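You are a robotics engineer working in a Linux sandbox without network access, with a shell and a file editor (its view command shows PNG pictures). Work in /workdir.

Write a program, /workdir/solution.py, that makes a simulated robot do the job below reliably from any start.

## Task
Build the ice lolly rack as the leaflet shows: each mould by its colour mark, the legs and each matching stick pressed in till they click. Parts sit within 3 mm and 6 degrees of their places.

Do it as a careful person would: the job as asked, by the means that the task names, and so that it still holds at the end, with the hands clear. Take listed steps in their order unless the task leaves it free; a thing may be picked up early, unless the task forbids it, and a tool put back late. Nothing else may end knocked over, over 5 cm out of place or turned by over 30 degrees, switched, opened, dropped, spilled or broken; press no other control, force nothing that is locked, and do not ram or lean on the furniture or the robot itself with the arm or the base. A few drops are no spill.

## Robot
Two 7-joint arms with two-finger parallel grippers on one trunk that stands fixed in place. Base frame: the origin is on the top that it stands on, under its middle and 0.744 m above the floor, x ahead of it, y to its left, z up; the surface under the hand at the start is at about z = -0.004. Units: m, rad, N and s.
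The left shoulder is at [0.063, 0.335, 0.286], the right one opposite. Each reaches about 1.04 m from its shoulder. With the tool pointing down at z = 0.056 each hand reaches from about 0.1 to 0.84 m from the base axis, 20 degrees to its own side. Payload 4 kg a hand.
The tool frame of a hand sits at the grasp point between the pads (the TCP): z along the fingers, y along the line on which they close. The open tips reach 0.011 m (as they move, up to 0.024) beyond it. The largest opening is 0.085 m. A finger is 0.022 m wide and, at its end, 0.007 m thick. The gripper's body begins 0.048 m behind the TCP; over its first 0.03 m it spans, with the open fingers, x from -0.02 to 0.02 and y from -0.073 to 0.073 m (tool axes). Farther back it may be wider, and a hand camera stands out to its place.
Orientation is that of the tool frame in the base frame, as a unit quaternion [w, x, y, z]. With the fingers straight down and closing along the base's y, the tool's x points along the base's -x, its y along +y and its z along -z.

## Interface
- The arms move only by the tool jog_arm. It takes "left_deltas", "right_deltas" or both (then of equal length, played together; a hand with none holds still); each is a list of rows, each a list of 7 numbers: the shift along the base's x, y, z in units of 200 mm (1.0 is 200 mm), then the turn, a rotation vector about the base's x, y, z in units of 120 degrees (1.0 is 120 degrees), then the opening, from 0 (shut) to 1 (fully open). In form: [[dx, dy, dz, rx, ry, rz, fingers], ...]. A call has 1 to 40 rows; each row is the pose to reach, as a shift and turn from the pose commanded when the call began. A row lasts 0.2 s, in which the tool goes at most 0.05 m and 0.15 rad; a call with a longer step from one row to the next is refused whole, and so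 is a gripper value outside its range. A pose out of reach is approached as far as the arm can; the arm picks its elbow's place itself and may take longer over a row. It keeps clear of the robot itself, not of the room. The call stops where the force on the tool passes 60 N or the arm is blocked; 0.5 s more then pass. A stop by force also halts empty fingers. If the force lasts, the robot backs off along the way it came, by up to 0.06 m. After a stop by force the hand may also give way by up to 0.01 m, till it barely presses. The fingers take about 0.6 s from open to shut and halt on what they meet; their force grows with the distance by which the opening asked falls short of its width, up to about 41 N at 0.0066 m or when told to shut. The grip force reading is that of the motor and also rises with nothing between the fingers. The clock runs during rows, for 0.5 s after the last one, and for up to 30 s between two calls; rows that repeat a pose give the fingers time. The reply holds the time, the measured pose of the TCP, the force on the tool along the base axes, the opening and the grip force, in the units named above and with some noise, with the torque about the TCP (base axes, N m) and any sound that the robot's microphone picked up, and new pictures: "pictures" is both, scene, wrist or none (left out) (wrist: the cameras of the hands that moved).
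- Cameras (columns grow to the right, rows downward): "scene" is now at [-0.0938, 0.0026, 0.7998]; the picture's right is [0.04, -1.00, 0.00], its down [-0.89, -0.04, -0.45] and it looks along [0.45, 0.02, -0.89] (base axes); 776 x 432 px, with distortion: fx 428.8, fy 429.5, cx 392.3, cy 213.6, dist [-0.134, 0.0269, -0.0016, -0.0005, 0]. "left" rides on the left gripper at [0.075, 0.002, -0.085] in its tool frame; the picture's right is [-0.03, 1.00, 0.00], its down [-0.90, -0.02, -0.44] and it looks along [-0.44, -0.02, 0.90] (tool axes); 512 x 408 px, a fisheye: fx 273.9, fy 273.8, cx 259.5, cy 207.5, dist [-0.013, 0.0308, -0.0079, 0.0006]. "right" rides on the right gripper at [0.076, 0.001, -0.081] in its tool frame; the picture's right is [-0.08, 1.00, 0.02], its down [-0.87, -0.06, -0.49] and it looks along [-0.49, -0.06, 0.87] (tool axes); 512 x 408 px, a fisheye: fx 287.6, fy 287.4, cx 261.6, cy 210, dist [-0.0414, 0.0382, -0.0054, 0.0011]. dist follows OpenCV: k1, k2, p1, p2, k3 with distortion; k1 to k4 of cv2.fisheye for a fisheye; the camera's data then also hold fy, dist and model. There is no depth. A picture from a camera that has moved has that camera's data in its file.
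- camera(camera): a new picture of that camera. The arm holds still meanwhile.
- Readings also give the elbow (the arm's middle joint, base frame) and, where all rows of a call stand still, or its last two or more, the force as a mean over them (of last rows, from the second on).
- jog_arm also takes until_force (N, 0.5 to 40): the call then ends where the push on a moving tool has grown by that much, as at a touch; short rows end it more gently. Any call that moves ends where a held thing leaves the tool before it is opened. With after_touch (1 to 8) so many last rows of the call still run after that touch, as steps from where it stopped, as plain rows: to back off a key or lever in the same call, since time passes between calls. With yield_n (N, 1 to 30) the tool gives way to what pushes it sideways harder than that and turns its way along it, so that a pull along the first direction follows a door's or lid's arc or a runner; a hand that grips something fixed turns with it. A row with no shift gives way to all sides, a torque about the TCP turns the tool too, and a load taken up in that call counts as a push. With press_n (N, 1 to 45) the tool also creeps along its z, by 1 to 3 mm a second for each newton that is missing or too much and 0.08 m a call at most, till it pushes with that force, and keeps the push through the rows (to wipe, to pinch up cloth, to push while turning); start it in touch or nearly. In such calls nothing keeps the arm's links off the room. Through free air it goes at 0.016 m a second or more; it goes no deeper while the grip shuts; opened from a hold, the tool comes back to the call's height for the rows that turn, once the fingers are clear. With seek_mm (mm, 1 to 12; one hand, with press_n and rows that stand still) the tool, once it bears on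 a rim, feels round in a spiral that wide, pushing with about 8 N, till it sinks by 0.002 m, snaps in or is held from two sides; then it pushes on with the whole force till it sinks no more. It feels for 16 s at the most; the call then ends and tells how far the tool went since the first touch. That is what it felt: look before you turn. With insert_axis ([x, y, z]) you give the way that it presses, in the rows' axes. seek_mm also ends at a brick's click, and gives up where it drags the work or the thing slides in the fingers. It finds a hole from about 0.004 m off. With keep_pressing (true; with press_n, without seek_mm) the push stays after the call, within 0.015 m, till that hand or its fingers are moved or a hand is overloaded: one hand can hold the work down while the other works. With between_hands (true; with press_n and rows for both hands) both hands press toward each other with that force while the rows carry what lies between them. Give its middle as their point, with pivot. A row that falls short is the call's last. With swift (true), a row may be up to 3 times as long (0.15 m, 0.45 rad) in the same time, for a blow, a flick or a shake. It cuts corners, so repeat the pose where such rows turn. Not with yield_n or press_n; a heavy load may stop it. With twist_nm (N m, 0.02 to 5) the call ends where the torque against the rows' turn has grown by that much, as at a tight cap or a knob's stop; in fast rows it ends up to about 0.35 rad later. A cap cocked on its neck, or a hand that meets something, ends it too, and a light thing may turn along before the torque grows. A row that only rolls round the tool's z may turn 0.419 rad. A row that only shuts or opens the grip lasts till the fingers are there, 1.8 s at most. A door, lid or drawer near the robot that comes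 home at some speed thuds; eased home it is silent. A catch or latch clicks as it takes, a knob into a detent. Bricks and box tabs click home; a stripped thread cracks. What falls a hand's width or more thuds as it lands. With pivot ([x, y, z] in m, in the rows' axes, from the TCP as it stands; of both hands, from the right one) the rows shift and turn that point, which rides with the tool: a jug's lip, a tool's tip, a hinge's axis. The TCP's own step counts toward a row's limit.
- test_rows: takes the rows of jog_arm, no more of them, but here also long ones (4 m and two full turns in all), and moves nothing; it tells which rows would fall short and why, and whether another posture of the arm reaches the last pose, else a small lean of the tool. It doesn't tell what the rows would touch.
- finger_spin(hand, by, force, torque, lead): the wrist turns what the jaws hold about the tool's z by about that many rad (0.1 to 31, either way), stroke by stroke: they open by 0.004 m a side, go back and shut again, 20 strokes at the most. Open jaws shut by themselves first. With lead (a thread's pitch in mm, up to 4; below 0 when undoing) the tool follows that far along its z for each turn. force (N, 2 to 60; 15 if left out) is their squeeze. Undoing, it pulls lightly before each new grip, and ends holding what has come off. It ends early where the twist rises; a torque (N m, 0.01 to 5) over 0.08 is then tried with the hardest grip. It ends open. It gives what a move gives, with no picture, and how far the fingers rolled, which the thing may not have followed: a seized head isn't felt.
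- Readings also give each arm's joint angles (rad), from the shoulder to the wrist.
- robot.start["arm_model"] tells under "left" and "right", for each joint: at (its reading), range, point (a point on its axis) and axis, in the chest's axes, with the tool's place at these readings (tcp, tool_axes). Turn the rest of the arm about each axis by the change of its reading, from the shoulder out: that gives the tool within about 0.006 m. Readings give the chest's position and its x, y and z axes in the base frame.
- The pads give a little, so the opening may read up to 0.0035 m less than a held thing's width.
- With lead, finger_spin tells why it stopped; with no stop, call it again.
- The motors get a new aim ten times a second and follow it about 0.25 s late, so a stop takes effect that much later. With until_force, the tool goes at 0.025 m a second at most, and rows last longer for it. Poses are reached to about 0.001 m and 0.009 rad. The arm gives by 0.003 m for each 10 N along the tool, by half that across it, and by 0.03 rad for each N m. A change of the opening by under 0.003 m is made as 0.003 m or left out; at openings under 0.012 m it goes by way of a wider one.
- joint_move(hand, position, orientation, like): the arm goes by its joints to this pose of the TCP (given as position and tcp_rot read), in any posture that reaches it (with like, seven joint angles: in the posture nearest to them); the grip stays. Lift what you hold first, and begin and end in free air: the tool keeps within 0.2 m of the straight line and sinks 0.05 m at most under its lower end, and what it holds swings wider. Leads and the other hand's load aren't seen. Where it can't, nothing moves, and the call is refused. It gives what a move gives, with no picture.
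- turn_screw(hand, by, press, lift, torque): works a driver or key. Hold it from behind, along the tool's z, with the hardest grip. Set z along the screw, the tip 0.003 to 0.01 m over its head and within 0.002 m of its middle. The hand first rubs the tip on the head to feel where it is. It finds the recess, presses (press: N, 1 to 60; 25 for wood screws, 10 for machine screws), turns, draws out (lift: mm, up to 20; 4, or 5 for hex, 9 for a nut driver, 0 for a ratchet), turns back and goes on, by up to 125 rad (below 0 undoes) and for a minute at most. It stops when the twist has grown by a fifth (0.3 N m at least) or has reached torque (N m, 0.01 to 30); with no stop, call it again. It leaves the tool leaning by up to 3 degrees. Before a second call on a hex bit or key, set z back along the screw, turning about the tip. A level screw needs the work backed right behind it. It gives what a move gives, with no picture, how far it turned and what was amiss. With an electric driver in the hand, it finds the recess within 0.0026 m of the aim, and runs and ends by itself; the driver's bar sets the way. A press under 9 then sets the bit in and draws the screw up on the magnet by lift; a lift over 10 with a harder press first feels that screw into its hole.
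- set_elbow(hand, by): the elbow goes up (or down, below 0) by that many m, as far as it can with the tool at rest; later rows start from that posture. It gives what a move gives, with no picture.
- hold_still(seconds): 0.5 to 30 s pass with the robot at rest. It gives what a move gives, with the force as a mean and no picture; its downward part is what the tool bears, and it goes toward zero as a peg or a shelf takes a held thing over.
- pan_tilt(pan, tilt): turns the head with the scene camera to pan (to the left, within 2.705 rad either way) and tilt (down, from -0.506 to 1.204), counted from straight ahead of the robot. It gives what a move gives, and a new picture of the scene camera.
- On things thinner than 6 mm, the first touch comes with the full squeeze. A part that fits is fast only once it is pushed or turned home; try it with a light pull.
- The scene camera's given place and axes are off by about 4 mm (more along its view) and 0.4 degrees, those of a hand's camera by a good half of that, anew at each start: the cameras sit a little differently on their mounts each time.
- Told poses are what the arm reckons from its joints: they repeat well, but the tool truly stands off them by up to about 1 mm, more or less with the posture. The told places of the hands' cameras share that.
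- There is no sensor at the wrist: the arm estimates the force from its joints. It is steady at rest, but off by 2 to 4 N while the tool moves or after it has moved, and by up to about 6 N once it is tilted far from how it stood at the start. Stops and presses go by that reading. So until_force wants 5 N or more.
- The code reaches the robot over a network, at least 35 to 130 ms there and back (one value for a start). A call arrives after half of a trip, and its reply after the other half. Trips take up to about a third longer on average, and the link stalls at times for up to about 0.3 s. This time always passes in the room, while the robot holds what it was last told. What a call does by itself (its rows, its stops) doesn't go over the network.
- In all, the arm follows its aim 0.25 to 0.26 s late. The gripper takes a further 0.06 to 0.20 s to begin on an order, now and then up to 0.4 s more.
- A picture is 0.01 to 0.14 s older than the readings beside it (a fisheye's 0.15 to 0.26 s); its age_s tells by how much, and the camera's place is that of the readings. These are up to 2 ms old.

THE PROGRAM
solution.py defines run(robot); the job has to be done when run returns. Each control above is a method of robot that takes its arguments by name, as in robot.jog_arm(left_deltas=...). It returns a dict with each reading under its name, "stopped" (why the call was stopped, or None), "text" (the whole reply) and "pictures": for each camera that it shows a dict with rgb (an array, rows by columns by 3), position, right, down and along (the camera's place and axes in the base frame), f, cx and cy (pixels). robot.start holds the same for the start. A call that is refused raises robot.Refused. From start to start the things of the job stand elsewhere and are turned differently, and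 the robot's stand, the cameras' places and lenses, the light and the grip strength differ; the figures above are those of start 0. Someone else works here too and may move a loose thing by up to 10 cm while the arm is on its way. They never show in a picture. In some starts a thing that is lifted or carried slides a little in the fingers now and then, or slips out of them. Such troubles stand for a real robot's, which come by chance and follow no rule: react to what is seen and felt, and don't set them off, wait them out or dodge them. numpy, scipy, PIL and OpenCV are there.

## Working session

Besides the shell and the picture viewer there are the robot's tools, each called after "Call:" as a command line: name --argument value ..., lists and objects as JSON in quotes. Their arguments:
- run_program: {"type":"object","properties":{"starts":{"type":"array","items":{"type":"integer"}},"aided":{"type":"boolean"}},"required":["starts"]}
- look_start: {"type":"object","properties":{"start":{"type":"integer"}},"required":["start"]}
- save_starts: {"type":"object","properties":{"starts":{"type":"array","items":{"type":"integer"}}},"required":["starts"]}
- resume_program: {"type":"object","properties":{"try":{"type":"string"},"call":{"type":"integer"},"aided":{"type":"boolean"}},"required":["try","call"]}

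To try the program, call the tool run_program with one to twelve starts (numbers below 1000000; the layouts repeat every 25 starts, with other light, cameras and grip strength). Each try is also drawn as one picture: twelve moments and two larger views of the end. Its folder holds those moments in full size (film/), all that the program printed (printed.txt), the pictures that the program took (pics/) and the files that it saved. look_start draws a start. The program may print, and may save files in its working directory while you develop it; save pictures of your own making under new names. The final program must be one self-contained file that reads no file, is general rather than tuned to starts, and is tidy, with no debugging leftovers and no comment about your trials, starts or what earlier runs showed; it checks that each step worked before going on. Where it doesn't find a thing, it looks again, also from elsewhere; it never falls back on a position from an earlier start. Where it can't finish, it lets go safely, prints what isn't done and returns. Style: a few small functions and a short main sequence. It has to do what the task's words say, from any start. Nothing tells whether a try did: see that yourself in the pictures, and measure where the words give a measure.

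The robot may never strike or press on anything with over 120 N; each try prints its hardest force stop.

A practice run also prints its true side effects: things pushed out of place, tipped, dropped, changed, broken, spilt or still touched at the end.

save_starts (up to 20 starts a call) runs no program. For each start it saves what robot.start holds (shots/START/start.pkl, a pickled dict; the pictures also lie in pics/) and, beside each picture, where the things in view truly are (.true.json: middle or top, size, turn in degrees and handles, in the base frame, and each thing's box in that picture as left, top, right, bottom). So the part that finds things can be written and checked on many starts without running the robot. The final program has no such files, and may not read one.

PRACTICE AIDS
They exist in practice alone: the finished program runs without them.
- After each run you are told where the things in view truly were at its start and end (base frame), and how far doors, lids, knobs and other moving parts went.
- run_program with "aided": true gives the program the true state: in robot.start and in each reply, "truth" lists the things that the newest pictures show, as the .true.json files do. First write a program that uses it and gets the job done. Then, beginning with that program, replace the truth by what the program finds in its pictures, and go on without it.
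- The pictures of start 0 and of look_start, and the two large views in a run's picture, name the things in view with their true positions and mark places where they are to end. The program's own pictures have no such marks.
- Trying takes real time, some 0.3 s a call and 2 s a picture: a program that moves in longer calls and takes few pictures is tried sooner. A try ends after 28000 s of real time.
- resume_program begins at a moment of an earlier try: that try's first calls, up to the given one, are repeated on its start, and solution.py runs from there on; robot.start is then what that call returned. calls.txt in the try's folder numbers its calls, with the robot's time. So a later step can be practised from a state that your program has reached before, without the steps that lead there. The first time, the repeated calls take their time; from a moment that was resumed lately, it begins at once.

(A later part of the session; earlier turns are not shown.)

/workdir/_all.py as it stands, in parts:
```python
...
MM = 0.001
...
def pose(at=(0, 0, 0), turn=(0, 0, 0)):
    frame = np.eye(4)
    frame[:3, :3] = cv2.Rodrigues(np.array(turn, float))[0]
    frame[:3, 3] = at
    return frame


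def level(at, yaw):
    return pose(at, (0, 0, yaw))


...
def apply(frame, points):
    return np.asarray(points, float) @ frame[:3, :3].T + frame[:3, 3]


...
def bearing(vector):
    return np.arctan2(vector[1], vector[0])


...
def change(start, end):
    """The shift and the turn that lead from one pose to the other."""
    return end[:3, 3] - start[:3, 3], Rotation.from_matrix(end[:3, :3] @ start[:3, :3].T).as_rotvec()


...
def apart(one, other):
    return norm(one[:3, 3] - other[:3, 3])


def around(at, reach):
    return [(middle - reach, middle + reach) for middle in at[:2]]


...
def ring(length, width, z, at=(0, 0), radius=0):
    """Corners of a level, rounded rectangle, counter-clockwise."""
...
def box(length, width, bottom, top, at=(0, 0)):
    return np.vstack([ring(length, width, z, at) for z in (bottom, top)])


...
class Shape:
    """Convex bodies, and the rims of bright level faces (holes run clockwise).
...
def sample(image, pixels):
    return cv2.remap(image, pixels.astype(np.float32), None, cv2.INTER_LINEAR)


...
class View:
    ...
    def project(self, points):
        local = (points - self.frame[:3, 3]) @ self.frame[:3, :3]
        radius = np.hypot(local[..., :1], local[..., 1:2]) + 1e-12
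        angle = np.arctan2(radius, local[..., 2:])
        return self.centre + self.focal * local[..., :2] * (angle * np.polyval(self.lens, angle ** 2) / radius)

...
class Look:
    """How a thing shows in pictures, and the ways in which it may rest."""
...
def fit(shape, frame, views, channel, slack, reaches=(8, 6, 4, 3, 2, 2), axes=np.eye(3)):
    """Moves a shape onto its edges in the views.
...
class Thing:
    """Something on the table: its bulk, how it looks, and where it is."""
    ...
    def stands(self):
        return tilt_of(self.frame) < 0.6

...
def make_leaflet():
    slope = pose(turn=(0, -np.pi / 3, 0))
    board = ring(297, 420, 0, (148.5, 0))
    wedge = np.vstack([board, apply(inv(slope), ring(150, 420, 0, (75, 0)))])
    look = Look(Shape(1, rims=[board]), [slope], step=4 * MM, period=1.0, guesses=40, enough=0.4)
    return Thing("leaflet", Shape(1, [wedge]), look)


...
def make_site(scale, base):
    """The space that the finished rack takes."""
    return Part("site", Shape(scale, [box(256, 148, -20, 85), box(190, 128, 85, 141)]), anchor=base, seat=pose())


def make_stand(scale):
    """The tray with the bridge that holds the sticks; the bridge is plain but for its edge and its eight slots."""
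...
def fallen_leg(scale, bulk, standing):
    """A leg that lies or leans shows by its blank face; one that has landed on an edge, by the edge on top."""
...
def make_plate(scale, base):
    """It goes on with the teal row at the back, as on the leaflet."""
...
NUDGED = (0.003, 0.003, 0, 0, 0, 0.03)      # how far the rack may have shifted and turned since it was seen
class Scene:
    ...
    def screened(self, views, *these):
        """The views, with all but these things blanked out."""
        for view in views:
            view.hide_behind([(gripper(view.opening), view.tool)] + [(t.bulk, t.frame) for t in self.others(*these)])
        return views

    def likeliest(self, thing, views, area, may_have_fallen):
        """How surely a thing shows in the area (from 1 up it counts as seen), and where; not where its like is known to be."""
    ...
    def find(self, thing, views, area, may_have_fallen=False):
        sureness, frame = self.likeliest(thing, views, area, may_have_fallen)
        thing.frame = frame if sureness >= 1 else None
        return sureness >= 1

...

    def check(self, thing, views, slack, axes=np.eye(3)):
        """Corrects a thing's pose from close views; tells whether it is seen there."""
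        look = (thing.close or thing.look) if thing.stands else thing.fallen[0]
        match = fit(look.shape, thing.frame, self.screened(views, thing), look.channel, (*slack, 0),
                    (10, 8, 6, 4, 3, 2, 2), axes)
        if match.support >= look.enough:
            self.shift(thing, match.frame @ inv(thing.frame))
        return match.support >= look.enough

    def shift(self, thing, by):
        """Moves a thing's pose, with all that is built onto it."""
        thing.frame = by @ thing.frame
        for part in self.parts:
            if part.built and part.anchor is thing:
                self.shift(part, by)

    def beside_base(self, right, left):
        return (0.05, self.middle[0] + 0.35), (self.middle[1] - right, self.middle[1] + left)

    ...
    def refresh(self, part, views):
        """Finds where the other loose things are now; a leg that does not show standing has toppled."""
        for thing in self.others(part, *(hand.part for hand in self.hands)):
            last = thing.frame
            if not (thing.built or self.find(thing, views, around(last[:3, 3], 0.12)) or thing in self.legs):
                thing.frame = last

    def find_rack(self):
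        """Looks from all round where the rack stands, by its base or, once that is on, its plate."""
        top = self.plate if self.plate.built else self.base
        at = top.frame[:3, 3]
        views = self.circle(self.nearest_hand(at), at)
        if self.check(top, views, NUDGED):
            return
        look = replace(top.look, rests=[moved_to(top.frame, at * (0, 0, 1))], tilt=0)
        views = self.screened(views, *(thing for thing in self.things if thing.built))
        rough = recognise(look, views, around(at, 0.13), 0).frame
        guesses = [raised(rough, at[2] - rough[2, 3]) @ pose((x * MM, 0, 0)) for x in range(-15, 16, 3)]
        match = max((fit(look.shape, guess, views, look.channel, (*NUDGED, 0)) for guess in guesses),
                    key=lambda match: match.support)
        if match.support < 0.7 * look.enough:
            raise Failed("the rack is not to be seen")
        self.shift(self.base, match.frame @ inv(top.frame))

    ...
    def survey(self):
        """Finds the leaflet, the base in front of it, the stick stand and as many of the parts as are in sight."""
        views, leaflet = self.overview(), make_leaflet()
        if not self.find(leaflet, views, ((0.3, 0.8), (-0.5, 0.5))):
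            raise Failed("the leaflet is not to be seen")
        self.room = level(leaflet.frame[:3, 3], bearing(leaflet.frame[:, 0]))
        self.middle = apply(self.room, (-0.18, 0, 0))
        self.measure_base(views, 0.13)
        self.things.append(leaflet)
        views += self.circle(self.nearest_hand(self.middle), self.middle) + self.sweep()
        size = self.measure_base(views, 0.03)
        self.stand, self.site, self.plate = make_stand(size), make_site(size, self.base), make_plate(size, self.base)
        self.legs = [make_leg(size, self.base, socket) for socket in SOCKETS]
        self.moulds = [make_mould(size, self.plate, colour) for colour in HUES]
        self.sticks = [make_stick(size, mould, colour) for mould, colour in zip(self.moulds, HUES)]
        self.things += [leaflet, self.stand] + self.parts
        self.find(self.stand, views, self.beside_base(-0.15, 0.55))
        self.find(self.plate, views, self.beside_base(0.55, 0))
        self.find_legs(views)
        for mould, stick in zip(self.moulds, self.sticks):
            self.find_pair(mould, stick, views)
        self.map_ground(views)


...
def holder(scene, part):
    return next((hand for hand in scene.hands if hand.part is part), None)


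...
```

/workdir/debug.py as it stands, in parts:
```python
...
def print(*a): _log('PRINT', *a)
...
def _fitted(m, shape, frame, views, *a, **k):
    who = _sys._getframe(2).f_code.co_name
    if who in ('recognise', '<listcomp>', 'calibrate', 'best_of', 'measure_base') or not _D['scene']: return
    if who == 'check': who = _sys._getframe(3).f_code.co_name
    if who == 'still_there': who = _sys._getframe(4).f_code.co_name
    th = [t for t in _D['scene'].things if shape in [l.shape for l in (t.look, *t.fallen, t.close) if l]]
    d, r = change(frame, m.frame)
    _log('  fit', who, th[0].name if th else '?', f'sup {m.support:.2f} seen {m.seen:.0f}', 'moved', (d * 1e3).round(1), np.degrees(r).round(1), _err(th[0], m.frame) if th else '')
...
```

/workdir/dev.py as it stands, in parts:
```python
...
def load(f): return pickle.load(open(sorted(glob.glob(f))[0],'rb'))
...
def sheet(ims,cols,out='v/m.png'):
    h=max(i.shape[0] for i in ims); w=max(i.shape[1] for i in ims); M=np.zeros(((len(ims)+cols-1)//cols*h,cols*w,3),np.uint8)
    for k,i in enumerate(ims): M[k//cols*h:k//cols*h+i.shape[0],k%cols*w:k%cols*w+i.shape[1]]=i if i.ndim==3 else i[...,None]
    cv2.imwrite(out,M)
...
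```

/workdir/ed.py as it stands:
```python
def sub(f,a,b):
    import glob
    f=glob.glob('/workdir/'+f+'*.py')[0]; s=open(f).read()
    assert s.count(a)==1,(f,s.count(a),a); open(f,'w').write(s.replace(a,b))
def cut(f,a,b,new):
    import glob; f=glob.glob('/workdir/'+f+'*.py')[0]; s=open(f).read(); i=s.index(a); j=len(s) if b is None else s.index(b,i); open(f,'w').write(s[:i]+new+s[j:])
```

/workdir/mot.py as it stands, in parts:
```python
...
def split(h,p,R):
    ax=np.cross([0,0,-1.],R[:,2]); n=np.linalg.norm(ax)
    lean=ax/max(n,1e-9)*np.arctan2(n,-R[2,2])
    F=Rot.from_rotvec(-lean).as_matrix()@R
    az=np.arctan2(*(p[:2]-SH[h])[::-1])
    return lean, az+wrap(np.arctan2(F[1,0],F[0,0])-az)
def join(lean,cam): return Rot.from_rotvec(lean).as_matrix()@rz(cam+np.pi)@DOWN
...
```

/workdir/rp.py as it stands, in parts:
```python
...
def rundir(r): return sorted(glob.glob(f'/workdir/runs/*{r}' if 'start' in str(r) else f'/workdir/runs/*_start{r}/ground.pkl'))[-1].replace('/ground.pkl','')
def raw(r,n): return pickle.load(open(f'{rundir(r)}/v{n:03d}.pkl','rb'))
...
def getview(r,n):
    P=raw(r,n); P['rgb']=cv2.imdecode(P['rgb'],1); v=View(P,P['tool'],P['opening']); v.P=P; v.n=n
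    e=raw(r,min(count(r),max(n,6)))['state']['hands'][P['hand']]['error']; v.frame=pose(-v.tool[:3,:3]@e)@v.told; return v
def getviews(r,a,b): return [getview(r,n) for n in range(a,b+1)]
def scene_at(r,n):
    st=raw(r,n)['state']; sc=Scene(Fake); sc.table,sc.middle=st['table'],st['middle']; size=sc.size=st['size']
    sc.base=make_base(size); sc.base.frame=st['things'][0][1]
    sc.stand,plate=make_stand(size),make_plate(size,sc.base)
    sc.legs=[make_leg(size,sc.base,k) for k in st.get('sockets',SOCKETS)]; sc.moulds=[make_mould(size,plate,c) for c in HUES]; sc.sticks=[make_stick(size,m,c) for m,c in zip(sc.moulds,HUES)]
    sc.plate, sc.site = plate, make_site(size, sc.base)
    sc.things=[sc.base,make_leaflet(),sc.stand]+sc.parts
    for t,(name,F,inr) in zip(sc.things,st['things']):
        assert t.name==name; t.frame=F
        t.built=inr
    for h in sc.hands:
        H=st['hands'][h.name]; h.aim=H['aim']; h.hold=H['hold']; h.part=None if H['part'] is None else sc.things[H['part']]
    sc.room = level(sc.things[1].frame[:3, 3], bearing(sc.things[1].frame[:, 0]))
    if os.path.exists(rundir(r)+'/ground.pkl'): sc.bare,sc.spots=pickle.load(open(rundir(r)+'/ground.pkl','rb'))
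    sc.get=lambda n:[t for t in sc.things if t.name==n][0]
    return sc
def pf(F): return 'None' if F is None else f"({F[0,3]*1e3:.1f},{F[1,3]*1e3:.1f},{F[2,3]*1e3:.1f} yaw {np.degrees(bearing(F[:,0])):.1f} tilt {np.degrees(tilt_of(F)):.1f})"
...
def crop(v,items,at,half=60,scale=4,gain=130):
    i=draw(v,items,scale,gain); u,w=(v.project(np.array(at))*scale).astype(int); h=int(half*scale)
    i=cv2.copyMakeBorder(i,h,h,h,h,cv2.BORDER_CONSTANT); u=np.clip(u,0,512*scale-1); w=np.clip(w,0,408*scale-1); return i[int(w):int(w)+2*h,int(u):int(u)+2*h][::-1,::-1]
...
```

View /workdir/v/m.png

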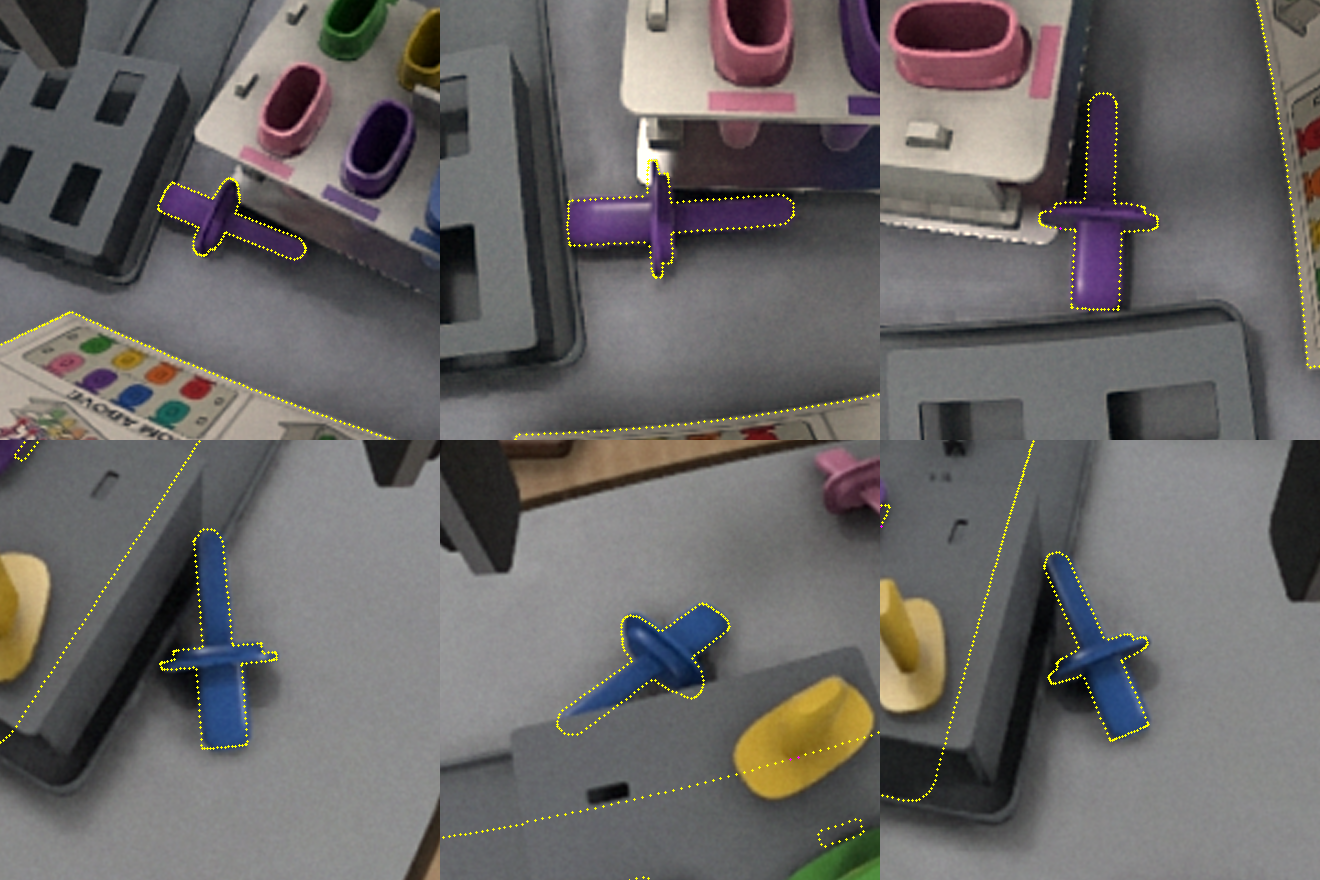

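```bash
cd /workdir; python - <<'P'
from rp import *
import collections
c=collections.Counter()
for r in ('031_start621','031_start623','028_start301'):
    for n in range(1,30):
        for t in raw(r,n)['truth'] or []: c[t['name']]+=1
print([k for k in c if 'mould' not in k[-6:] and 'stick' not in k[-6:]])
r='031_start621'; sc=scene_at(r,18)
print(sc.size, sc.table, [pf(m.frame) for m in sc.moulds])
vs=getviews(r,13,17)
at=np.mean([m.frame[:3,3] for m in sc.moulds],0)
sheet([crop(v,[],at*(1,1,.5),130,1.7) for v in vs[1:4]]+[crop(getview(r,n),[],at*(1,1,.5),130,1.7) for n in (88,92,93)],3)
P
grep -n "def ortho" -A12 dev.py geo.py | head -40
```

```text
['rack plate', 'rack leg']
1.0011242085992929 -0.007891953127117064 ['(461.4,-581.5,98.0 yaw 8.9 tilt 0.1)', '(527.8,-510.0,99.8 yaw -157.8 tilt 0.1)', '(518.2,-450.8,100.9 yaw -171.1 tilt 0.1)', '(508.3,-273.6,94.0 yaw -134.2 tilt 0.1)', '(441.1,-464.8,99.3 yaw 10.2 tilt 0.1)', '(451.2,-523.4,99.3 yaw -171.2 tilt 0.0)', '(538.3,-569.0,98.8 yaw 8.0 tilt 0.1)', '(431.4,-405.6,98.4 yaw 23.5 tilt 0.1)']
geo.py:21:def ortho(P,z,x0,x1,y0,y1,res):
geo.py-22-    xs=np.arange(x1,x0,-res); ys=np.arange(y1,y0,-res)
geo.py-23-    X=np.stack(np.broadcast_arrays(xs[:,None],ys[None,:],z),-1)
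geo.py-24-    uv=project(P,X).astype(np.float32)
geo.py-25-    return cv2.remap(P['rgb'],uv[...,0],uv[...,1],cv2.INTER_CUBIC)
geo.py-26-def load(f): return pickle.load(open(glob.glob(f)[0],'rb'))
```

View /workdir/v/m.png

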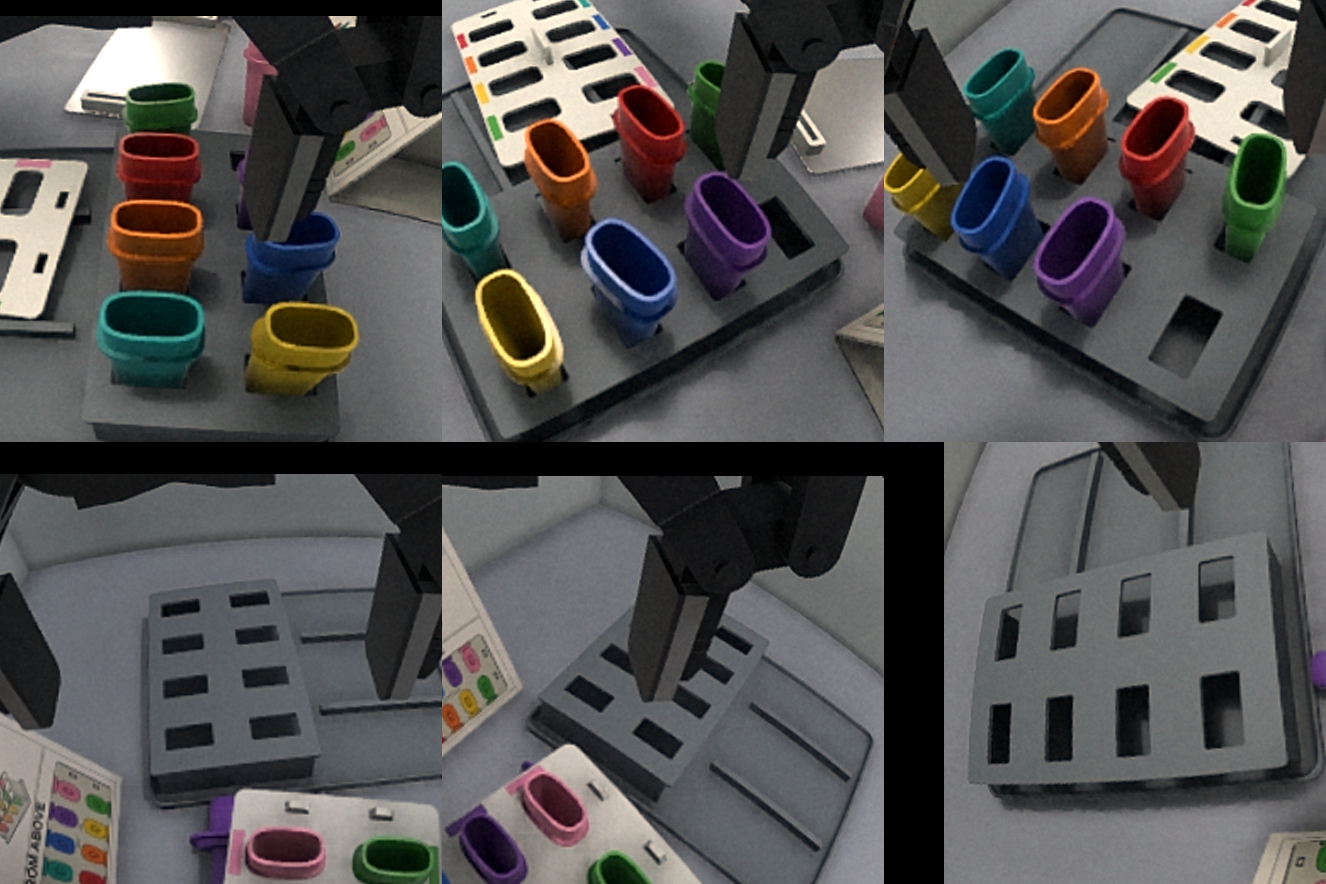

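```bash
cd /workdir && cat > t50.py <<'P'
from rp import *
r='031_start621'; sc=scene_at(r,95); vs=sc.screened(getviews(r,88,94))
slots = list(product((-90, -30, 30, 90), (-39, 39), [0]))
best=[]
for w,l in ((24,43),(25,44),(26,46),(23,42)):
  sh=Shape(sc.size,rims=[ring(w,l,0,at) for at in slots])
  for z in (.035,.04,.045,.05,.055):
    m=fit(sh,level((.485,-.487,sc.table+z),np.radians(9.7-90)),vs,'dark',(.005,.005,.005,0,0,.03,0))
    best.append((m.support,w,l,z,m.frame))
best.sort(key=lambda b:-b[0])
for b in best[:5]: print(b[:4],pf(b[4]),b[4][2,3]-sc.table)
F=best[0][4]
ims=[]
for dz in (0,-(F[2,3]-sc.table)+.011):
  for v in (vs[0],vs[4],vs[2]):
    xs=np.arange(-160,160,.8)*MM; ys=np.arange(110,-330,-.8)*MM
    P=apply(F,np.stack(np.broadcast_arrays(xs[None],ys[:,None],dz),-1))
    im=np.clip(sample(v.rgb,v.project(P))*170,0,255).astype(np.uint8)[...,::-1].copy()
    for x in range(-150,151,50): cv2.line(im,(int((x+160)/.8),0),(int((x+160)/.8),8),(0,255,255))
    for y in range(100,-321,-50): cv2.line(im,(0,int((110-y)/.8)),(8,int((110-y)/.8)),(0,255,255))
    ims.append(im)
sheet(ims,3)
P
python t50.py
```

```text
(np.float64(0.9716418373360076), 25, 44, 0.035) (485.0,-488.2,36.2 yaw -80.1 tilt 0.0) 0.04410777822188104
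(np.float64(0.9716418373360076), 25, 44, 0.04) (485.0,-488.2,36.2 yaw -80.1 tilt 0.0) 0.04411662132354277
(np.float64(0.9716418373360076), 25, 44, 0.045) (485.0,-488.2,36.2 yaw -80.1 tilt 0.0) 0.04412435507856735
(np.float64(0.9716418373360076), 25, 44, 0.05) (485.0,-488.2,36.2 yaw -80.1 tilt 0.0) 0.0441311573402719
(np.float64(0.9716418373360076), 25, 44, 0.055) (485.0,-488.2,36.2 yaw -80.1 tilt 0.0) 0.04413682905002536
```

View /workdir/v/m.png

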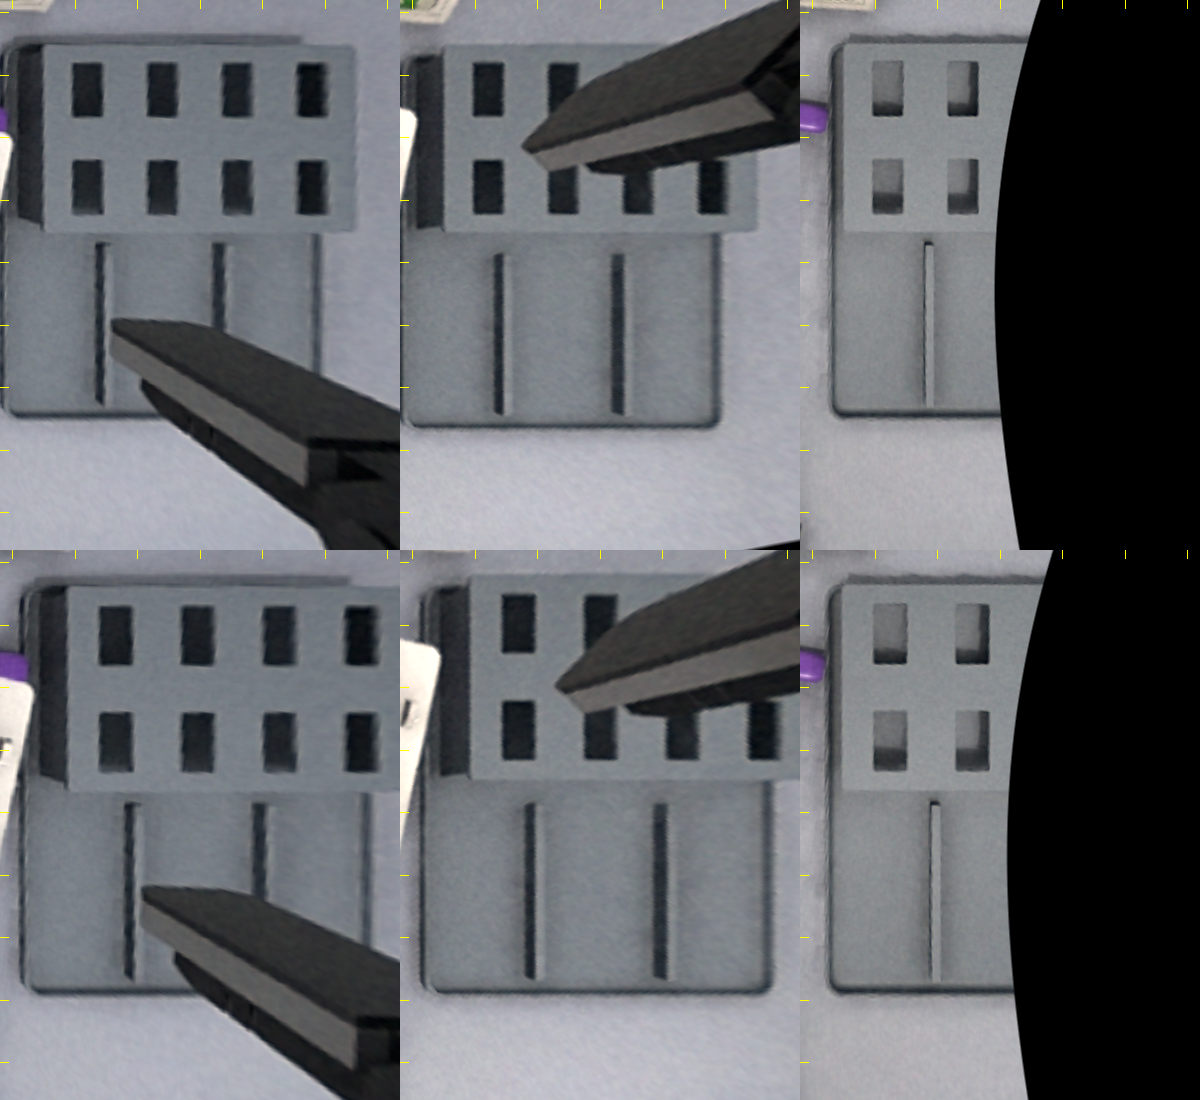

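```bash
cd /workdir && cat > e17.py <<'P'
from ed import sub, cut
cut('p3','def make_stand(scale):','def fallen_leg(','''def make_stand(name, scale, height, slot, stock):
    """A tray with a bridge that is plain but for its edge, its eight slots and the stock that stands that high over them."""
    mm = scale * MM
    slots = list(product((-90, -30, 30, 90), (-39, 39)))
    plain = list(product((-114, -60, 0, 60, 114), range(-64, 65, 16), [0]))
    rough = list(product(range(-110, 111, 20), (-72, 72), [0])) + list(product((-122, 122), range(-60, 61, 20), [0]))
    rough += [(*at, z) for at in slots for z in np.linspace(0, stock, 5)]
    bridge = [box(244, 144, -5, 0)] + [box(5, 144, 6 - height, 0, (x, 0)) for x in (-119.5, 119.5)]
    rim = [box(4, 322, -height, 11 - height, (x, -77)) for x in (-134, 134)]
    rim += [box(272, 4, -height, 11 - height, (0, y)) for y in (-236, 82)]
    tray = np.vstack([ring(272, 322, z - height, (0, -77), 12) for z in (0, 11)])
    look = Look(Shape(scale, bridge + [tray], [ring(*slot, 0, at) for at in slots]), [level((0, 0, height * mm), -np.pi / 2)],
                "dark", "plain", guesses=1, enough=0.25, probes=[np.array(plain) * mm, np.array(rough) * mm])
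    return Thing(name, Shape(scale, bridge + rim), look)


''')
sub('p5','make_stand(size), make_site','make_stand("stick stand", size, 70, (6, 16), 0), make_site')
P
python e17.py; sed -n '/^def cut/,$p' ed.py; sed -i 's/make_stand(size)/make_stand("stick stand", size, 70, (6, 16), 0)/' rp.py; cat dev.py | head -20; cat off.sh; cat > t51.py <<'P'
from rp import *
import time
from scipy.spatial.distance import cdist
for r in sys.argv[1:]:
    sc=scene_at(r,18); vs=getviews(r,1,17)
    H=make_stand('holder',sc.size,44,(25,44),60)
    slots=np.array(list(product((-90,-30,30,90),(-39,39),[0])))*MM*sc.size
    feet=np.array([(*m.frame[:2,3],sc.table+44*MM*sc.size) for m in sc.moulds if m.frame is not None])
    gs=[level(f,y)@pose(-s) for f,s,y in product(feet,slots,np.arange(-.4,.4,.01)-np.pi/2)]
    sco=[np.exp(-(cdist(feet,apply(g,slots)).min(1)/.005)**2).sum() for g in gs]; T=gs[np.argmax(sco)]
    sec=max(s for s,g in zip(sco,gs) if apart(g,T)>.03)
    sc.screened(vs); sT=fit(H.look.shape,T,vs,'dark',(*NUDGED,0))
    sc.things=sc.things[:3]+[sc.plate]
    H.look.guesses=int(os.environ.get('G',1))
    s,F=sc.likeliest(H,vs,sc.beside_base(.55,-.15),False)
    print(r,f'fill {max(sco):.1f}/{sec:.1f} supT {sT.support:.2f}',(apply(inv(sc.room),T[:3,3])*1e3).round(),round(np.degrees(bearing((inv(sc.room)@T)[:,0]))),f'| sup {s*.25:.2f}',(change(T,F)[0]*1e3).round(),np.degrees(change(T,F)[1][2]).round(1))
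P
python - <<'P' > lay.txt
import glob
d={}
for f in sorted(glob.glob('/workdir/runs/0[23][0-9]_*/v018.pkl')):
    r=f.split('/')[-2]
    if int(r[:3])>=25 and r[:3]!='029': d[int(r[9:])%25]=r
print(' '.join(d[k] for k in sorted(d)))
P
cat lay.txt; sh off.sh t51.py $(cat lay.txt)
```

```text
def cut(f,a,b,new):
    import glob; f=glob.glob('/workdir/'+f+'*.py')[0]; s=open(f).read(); i=s.index(a); j=len(s) if b is None else s.index(b,i); open(f,'w').write(s[:i]+new+s[j:])
import glob,pickle,sys,time,os
src=''.join(open(f).read()+'\n\n' for f in sorted(glob.glob('/workdir/p[0-9]_*.py')))
if open('/workdir/_all.py').read()!=src: open('/workdir/_all.tmp%d'%os.getpid(),'w').write(src); os.replace('/workdir/_all.tmp%d'%os.getpid(),'/workdir/_all.py')
from _all import *
np.set_printoptions(suppress=True,precision=4,linewidth=200)
def load(f): return pickle.load(open(sorted(glob.glob(f))[0],'rb'))
def told(P):
    T=np.eye(4); T[:3,:3]=Rotation.from_matrix(np.column_stack([P['right'],P['down'],P['along']])).as_matrix(); T[:3,3]=P['position']; return T
def tool(P):
    T=np.eye(4); T[:3,3],T[:3,:3]=P['tool']; return T
def draw(view,items,scale=2,gain=130):
    i=cv2.resize(np.clip(view.rgb*gain,0,255).astype(np.uint8)[...,::-1],None,fx=scale,fy=scale,interpolation=cv2.INTER_CUBIC).copy()
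    for shape,frame in items:
        p=apply(frame,shape.outline(apply(inv(frame),view.frame[:3,3]))[0]); uv=view.project(p); ok=view.sees(p,uv)
        for (u,v),k in zip((uv+0.5)*scale-0.5,ok):
            if abs(u)<5000 and abs(v)<5000: cv2.circle(i,(int(round(u)),int(round(v))),1 if scale>1.5 else 0,(0,255,255) if k else (255,0,255),-1)
    return i
def sheet(ims,cols,out='v/m.png'):
    h=max(i.shape[0] for i in ims); w=max(i.shape[1] for i in ims); M=np.zeros(((len(ims)+cols-1)//cols*h,cols*w,3),np.uint8)
    for k,i in enumerate(ims): M[k//cols*h:k//cols*h+i.shape[0],k%cols*w:k%cols*w+i.shape[1]]=i if i.ndim==3 else i[...,None]
# off.sh script starts... : runs script on two cores
s=$1; shift; a=""; b=""; k=0; for x in "$@"; do if [ $((k%2)) = 0 ]; then a="$a $x"; else b="$b $x"; fi; k=$((k+1)); done
python -c "import dev"; (OMP_NUM_THREADS=1 python $s $a > a.txt 2>&1 & OMP_NUM_THREADS=1 python $s $b > b.txt 2>&1; wait); for f in a.txt b.txt; do if grep -q Traceback $f; then tail -7 $f; else grep -v REACH $f; fi; done
031_start600 031_start601 031_start602 027_start203 027_start204 031_start605 030_start506 025_start207 031_start608 027_start209 031_start610 030_start511 027_start212 031_start613 031_start614 030_start515 028_start316 031_start617 028_start318 031_start619 030_start520 031_start621 028_start322 031_start623 030_start524
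031_start600 fill 4.0/4.0 supT 0.55 [-106. -291.   43.] -90 | sup 0.33 [15.  2.  1.] 0.5
031_start602 fill 5.9/4.9 supT 0.53 [-103. -289.   37.] -87 | sup 0.49 [-0. -0.  1.] 0.3
027_start204 fill 2.0/2.0 supT 0.13 [-176. -299.   40.] -105 | sup 0.62 [19. 57.  2.] 105.0
030_start506 fill 6.9/5.9 supT 0.45 [-117. -313.   41.] -89 | sup 0.43 [-0. -0.  3.] -0.1
031_start608 fill 5.9/4.9 supT 0.42 [-106. -292.   40.] -90 | sup 0.35 [16.  0.  2.] 0.2
031_start610 fill 6.9/5.9 supT 0.50 [-114. -301.   37.] -89 | sup 0.38 [ 6. -0.  0.] -0.3
027_start212 fill 6.9/5.9 supT 0.55 [-127. -309.   37.] -81 | sup 0.34 [ 8.  1. -1.] -0.1
031_start614 fill 5.8/5.8 supT 0.40 [-114. -342.   39.] -92 | sup 0.40 [0. 0. 2.] -0.1
028_start316 fill 5.8/4.9 supT 0.57 [-116. -293.   35.] -88 | sup 0.40 [11. -1.  1.] 0.3
028_start318 fill 6.7/5.7 supT 0.50 [-102. -270.   34.] -80 | sup 0.38 [-3. -1.  3.] 0.1
030_start520 fill 4.8/4.0 supT 0.52 [ -95. -310.   38.] -85 | sup 0.47 [-0.  0.  2.] 0.2
028_start322 fill 4.9/3.9 supT 0.55 [-108. -318.   38.] -90 | sup 0.34 [17.  1.  1.] -0.7
030_start524 fill 5.0/5.0 supT 0.53 [-106. -291.   38.] -90 | sup 0.33 [19.  0. -1.] 0.6
031_start601 fill 6.0/6.0 supT 0.28 [-105. -262.   34.] -91 | sup 0.50 [  0. -56.   1.] -0.0
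027_start203 fill 6.0/6.0 supT 0.54 [-123. -303.   39.] -92 | sup 0.44 [0. 0. 3.] 0.3
031_start605 fill 6.7/5.8 supT 0.53 [ -96. -322.   42.] -92 | sup 0.46 [0. 0. 1.] 0.2
025_start207 fill 5.0/5.0 supT 0.52 [-103. -304.   32.] -91 | sup 0.44 [1. 0. 1.] 0.1
027_start209 fill 6.8/5.9 supT 0.52 [ -93. -286.   42.] -90 | sup 0.39 [0. 1. 2.] -0.2
030_start511 fill 6.9/5.9 supT 0.59 [-104. -285.   37.] -91 | sup 0.40 [10. -0.  1.] -0.4
031_start613 fill 4.9/4.9 supT 0.28 [-144. -430.   37.] -97 | sup 0.47 [12. 59.  2.] 0.5
030_start515 fill 4.0/4.0 supT 0.30 [-102. -249.   37.] -90 | sup 0.46 [  4. -57.   2.] 0.3
031_start617 fill 5.9/5.9 supT 0.23 [ -94. -244.   40.] -90 | sup 0.46 [ -3. -60.   2.] -0.1
031_start619 fill 6.9/5.9 supT 0.56 [-104. -317.   41.] -90 | sup 0.46 [0. 0. 1.] -0.2
031_start621 fill 6.9/5.9 supT 0.48 [-106. -317.   38.] -86 | sup 0.48 [ 0. -0.  2.] 0.1
031_start623 fill 5.8/4.9 supT 0.50 [-111. -326.   37.] -92 | sup 0.37 [10.  0.  2.] -0.6
```

```bash
cd /workdir && cat > e18.py <<'P'
from ed import sub, cut
sub('p3','''probes=[np.array(plain) * mm, np.array(rough) * mm])''','''probes=[np.array(plain) * mm, np.array(rough) * mm],
                twins=[pose(at) for at in product((0, -0.009, 0.009), np.arange(-2, 3) * 0.009, [0])])''')
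sub('p5','''        self.stand, self.site, self.plate = make_stand("stick stand", size, 70, (6, 16), 0), make_site(size, self.base), make_plate(size, self.base)
''','''        stands = make_stand("stick stand", size, 70, (6, 16), 0), make_stand("mould stand", size, 44, (25, 44), 60)
        self.site, self.plate = make_site(size, self.base), make_plate(size, self.base)
''')
sub('p5','''        self.things += [leaflet, self.stand] + self.parts
        self.find(self.stand, views, self.beside_base(-0.15, 0.55))
''','''        self.things += [leaflet, *stands, *self.parts]
        self.find(stands[0], views, self.beside_base(-0.15, 0.55))
        self.find(stands[1], views, self.beside_base(0.55, -0.15))
''')
sub('p5','the stick stand and as many','the two stands and as many')
cut('p5','    def check(self, thing, views','    def shift(self','''    def nearby(self, thing, views, slack, axes=np.eye(3)):
        """How surely a thing shows close to its known pose, and where."""
        look = thing.fallen[0] if thing.fallen and not thing.stands else thing.close or thing.look
        match = fit(look.shape, thing.frame, self.screened(views, thing), look.channel, (*slack, 0),
                    (10, 8, 6, 4, 3, 2, 2), axes)
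        return match.support / look.enough, match.frame

    def check(self, thing, views, *freedom):
        """Corrects a thing's pose from close views; tells whether it is seen there."""
        sureness, frame = self.nearby(thing, views, *freedom)
        if sureness >= 1:
            self.shift(thing, frame @ inv(thing.frame))
        return sureness >= 1

''')
cut('p5','''            last = thing.frame
            if not (thing.built''','    def find_rack','''            if not thing.built:
                here = self.nearby(thing, views, NUDGED)
                there = self.likeliest(thing, views, around(thing.frame[:3, 3], 0.12), False)
                sureness, frame = there if there[0] > 1.1 * here[0] else here
                if sureness >= 1 or thing in self.legs:
                    thing.frame = frame if sureness >= 1 else None

''')
sub('debug',"if who == 'check': who = _sys._getframe(3).f_code.co_name\n    if who == 'still_there': who = _sys._getframe(4).f_code.co_name","for _k in (3, 4, 5):\n        if who in ('nearby', 'check', 'still_there'): who = _sys._getframe(_k).f_code.co_name")
sub('rp',"    sc.things=[sc.base,make_leaflet(),sc.stand]+sc.parts\n","    sc.holder=make_stand('mould stand',size,44,(25,44),60); sc.things=[sc.base,make_leaflet(),sc.stand,sc.holder]+sc.parts\n    if len(st['things'])<4 or st['things'][3][0]!='mould stand':\n        hf=rundir(r)+'/holder.pkl'; st['things'].insert(3,('mould stand',pickle.load(open(hf,'rb')) if os.path.exists(hf) else None,False))\n        for H in st['hands'].values(): H['part']=H['part'] and H['part']+1\n    sc.left.bound=sc.middle[1]-.25\n")
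P
python e18.py; sed -i "s/sc.things=sc.things\[:3\]+\[sc.plate\]/sc.things=sc.things[:3]/" t51.py; cat >> t51.py <<'P'
    pickle.dump(F,open(rundir(r)+'/holder.pkl','wb'))
    F0=sc.stand.frame; s,F=sc.likeliest(sc.stand,vs,sc.beside_base(-.15,.55),False); print('      stand',round(s*.25,2),(change(F0,F)[0]*1e3).round(1))
P
sh off.sh t51.py $(cat lay.txt) | paste - - | sed 's/fill.*supT//'
```

```text
031_start600  0.55 [-106. -291.   43.] -90 | sup 0.43 [ 1. -0.  1.] 0.2	      stand 0.52 [ 0. -0. -0.]
031_start602  0.53 [-103. -289.   37.] -87 | sup 0.46 [-0. -0.  2.] 0.2	      stand 0.5 [ 0.2  0.1 -0. ]
027_start204  0.13 [-176. -299.   40.] -105 | sup 0.58 [19. 57.  2.] 105.0	      stand 0.6 [-0.3 -0.8 -0.2]
030_start506  0.45 [-117. -313.   41.] -89 | sup 0.39 [ 0. -0.  3.] -0.0	      stand 0.57 [0.1 0.  0.1]
031_start608  0.42 [-106. -292.   40.] -90 | sup 0.41 [-0. -0.  2.] 0.3	      stand 0.55 [-0. -0. -0.]
031_start610  0.50 [-114. -301.   37.] -89 | sup 0.40 [ 1. -1.  1.] -0.2	      stand 0.45 [ 0.  -0.3  0.2]
027_start212  0.55 [-127. -309.   37.] -81 | sup 0.37 [ 0.  0. -0.] -0.5	      stand 0.5 [-0. -0. -0.]
031_start614  0.40 [-114. -342.   39.] -92 | sup 0.36 [-3.  1.  4.] -0.4	      stand 0.54 [ 0. -0.  0.]
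028_start316  0.57 [-116. -293.   35.] -88 | sup 0.44 [ 2. -0.  1.] 0.2	      stand 0.52 [ 1.2 -1.   0.8]
028_start318  0.50 [-102. -270.   34.] -80 | sup 0.36 [-0.  0.  2.] 0.2	      stand 0.55 [0. 0. 0.]
030_start520  0.52 [ -95. -310.   38.] -85 | sup 0.44 [-0.  0.  2.] 0.1	      stand 0.51 [-0.8  0.3 -1.1]
028_start322  0.55 [-108. -318.   38.] -90 | sup 0.42 [1. 0. 1.] -0.6	      stand 0.51 [-0. -0.  0.]
030_start524  0.53 [-106. -291.   38.] -90 | sup 0.43 [ 1.  0. -0.] 0.6	      stand 0.46 [ 0. -0.  0.]
031_start601  0.28 [-105. -262.   34.] -91 | sup 0.45 [  0. -56.   1.] -0.0	      stand 0.62 [ 0.1 -0.4  0.2]
027_start203  0.54 [-123. -303.   39.] -92 | sup 0.41 [0. 0. 3.] 0.3	      stand 0.55 [-0. -0. -0.]
031_start605  0.53 [ -96. -322.   42.] -92 | sup 0.42 [0. 0. 1.] 0.2	      stand 0.56 [ 0.  -0.1  0.1]
025_start207  0.52 [-103. -304.   32.] -91 | sup 0.40 [1. 0. 1.] 0.1	      stand 0.51 [-0. -0.  0.]
027_start209  0.52 [ -93. -286.   42.] -90 | sup 0.37 [-4.  0.  2.] -0.3	      stand 0.56 [1.5 0.  1.1]
030_start511  0.59 [-104. -285.   37.] -91 | sup 0.42 [-0.  1.  1.] -0.2	      stand 0.54 [0.4 1.  0. ]
031_start613  0.28 [-144. -430.   37.] -97 | sup 0.46 [13. 59.  2.] 0.5	      stand 0.55 [-0. -0. -0.]
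030_start515  0.30 [-102. -249.   37.] -90 | sup 0.41 [  4. -57.   2.] 0.3	      stand 0.55 [-0. -0. -0.]
031_start617  0.23 [ -94. -244.   40.] -90 | sup 0.44 [ -3. -60.   2.] -0.2	      stand 0.54 [-0. -0. -0.]
031_start619  0.56 [-104. -317.   41.] -90 | sup 0.41 [0. 0. 1.] -0.2	      stand 0.58 [-0. -0. -0.]
031_start621  0.48 [-106. -317.   38.] -86 | sup 0.47 [ 0. -0.  2.] 0.0	      stand 0.52 [-0.   0.1 -0. ]
031_start623  0.50 [-111. -326.   37.] -92 | sup 0.41 [-0.  0.  3.] 0.2	      stand 0.57 [-0. -0. -0.]
```

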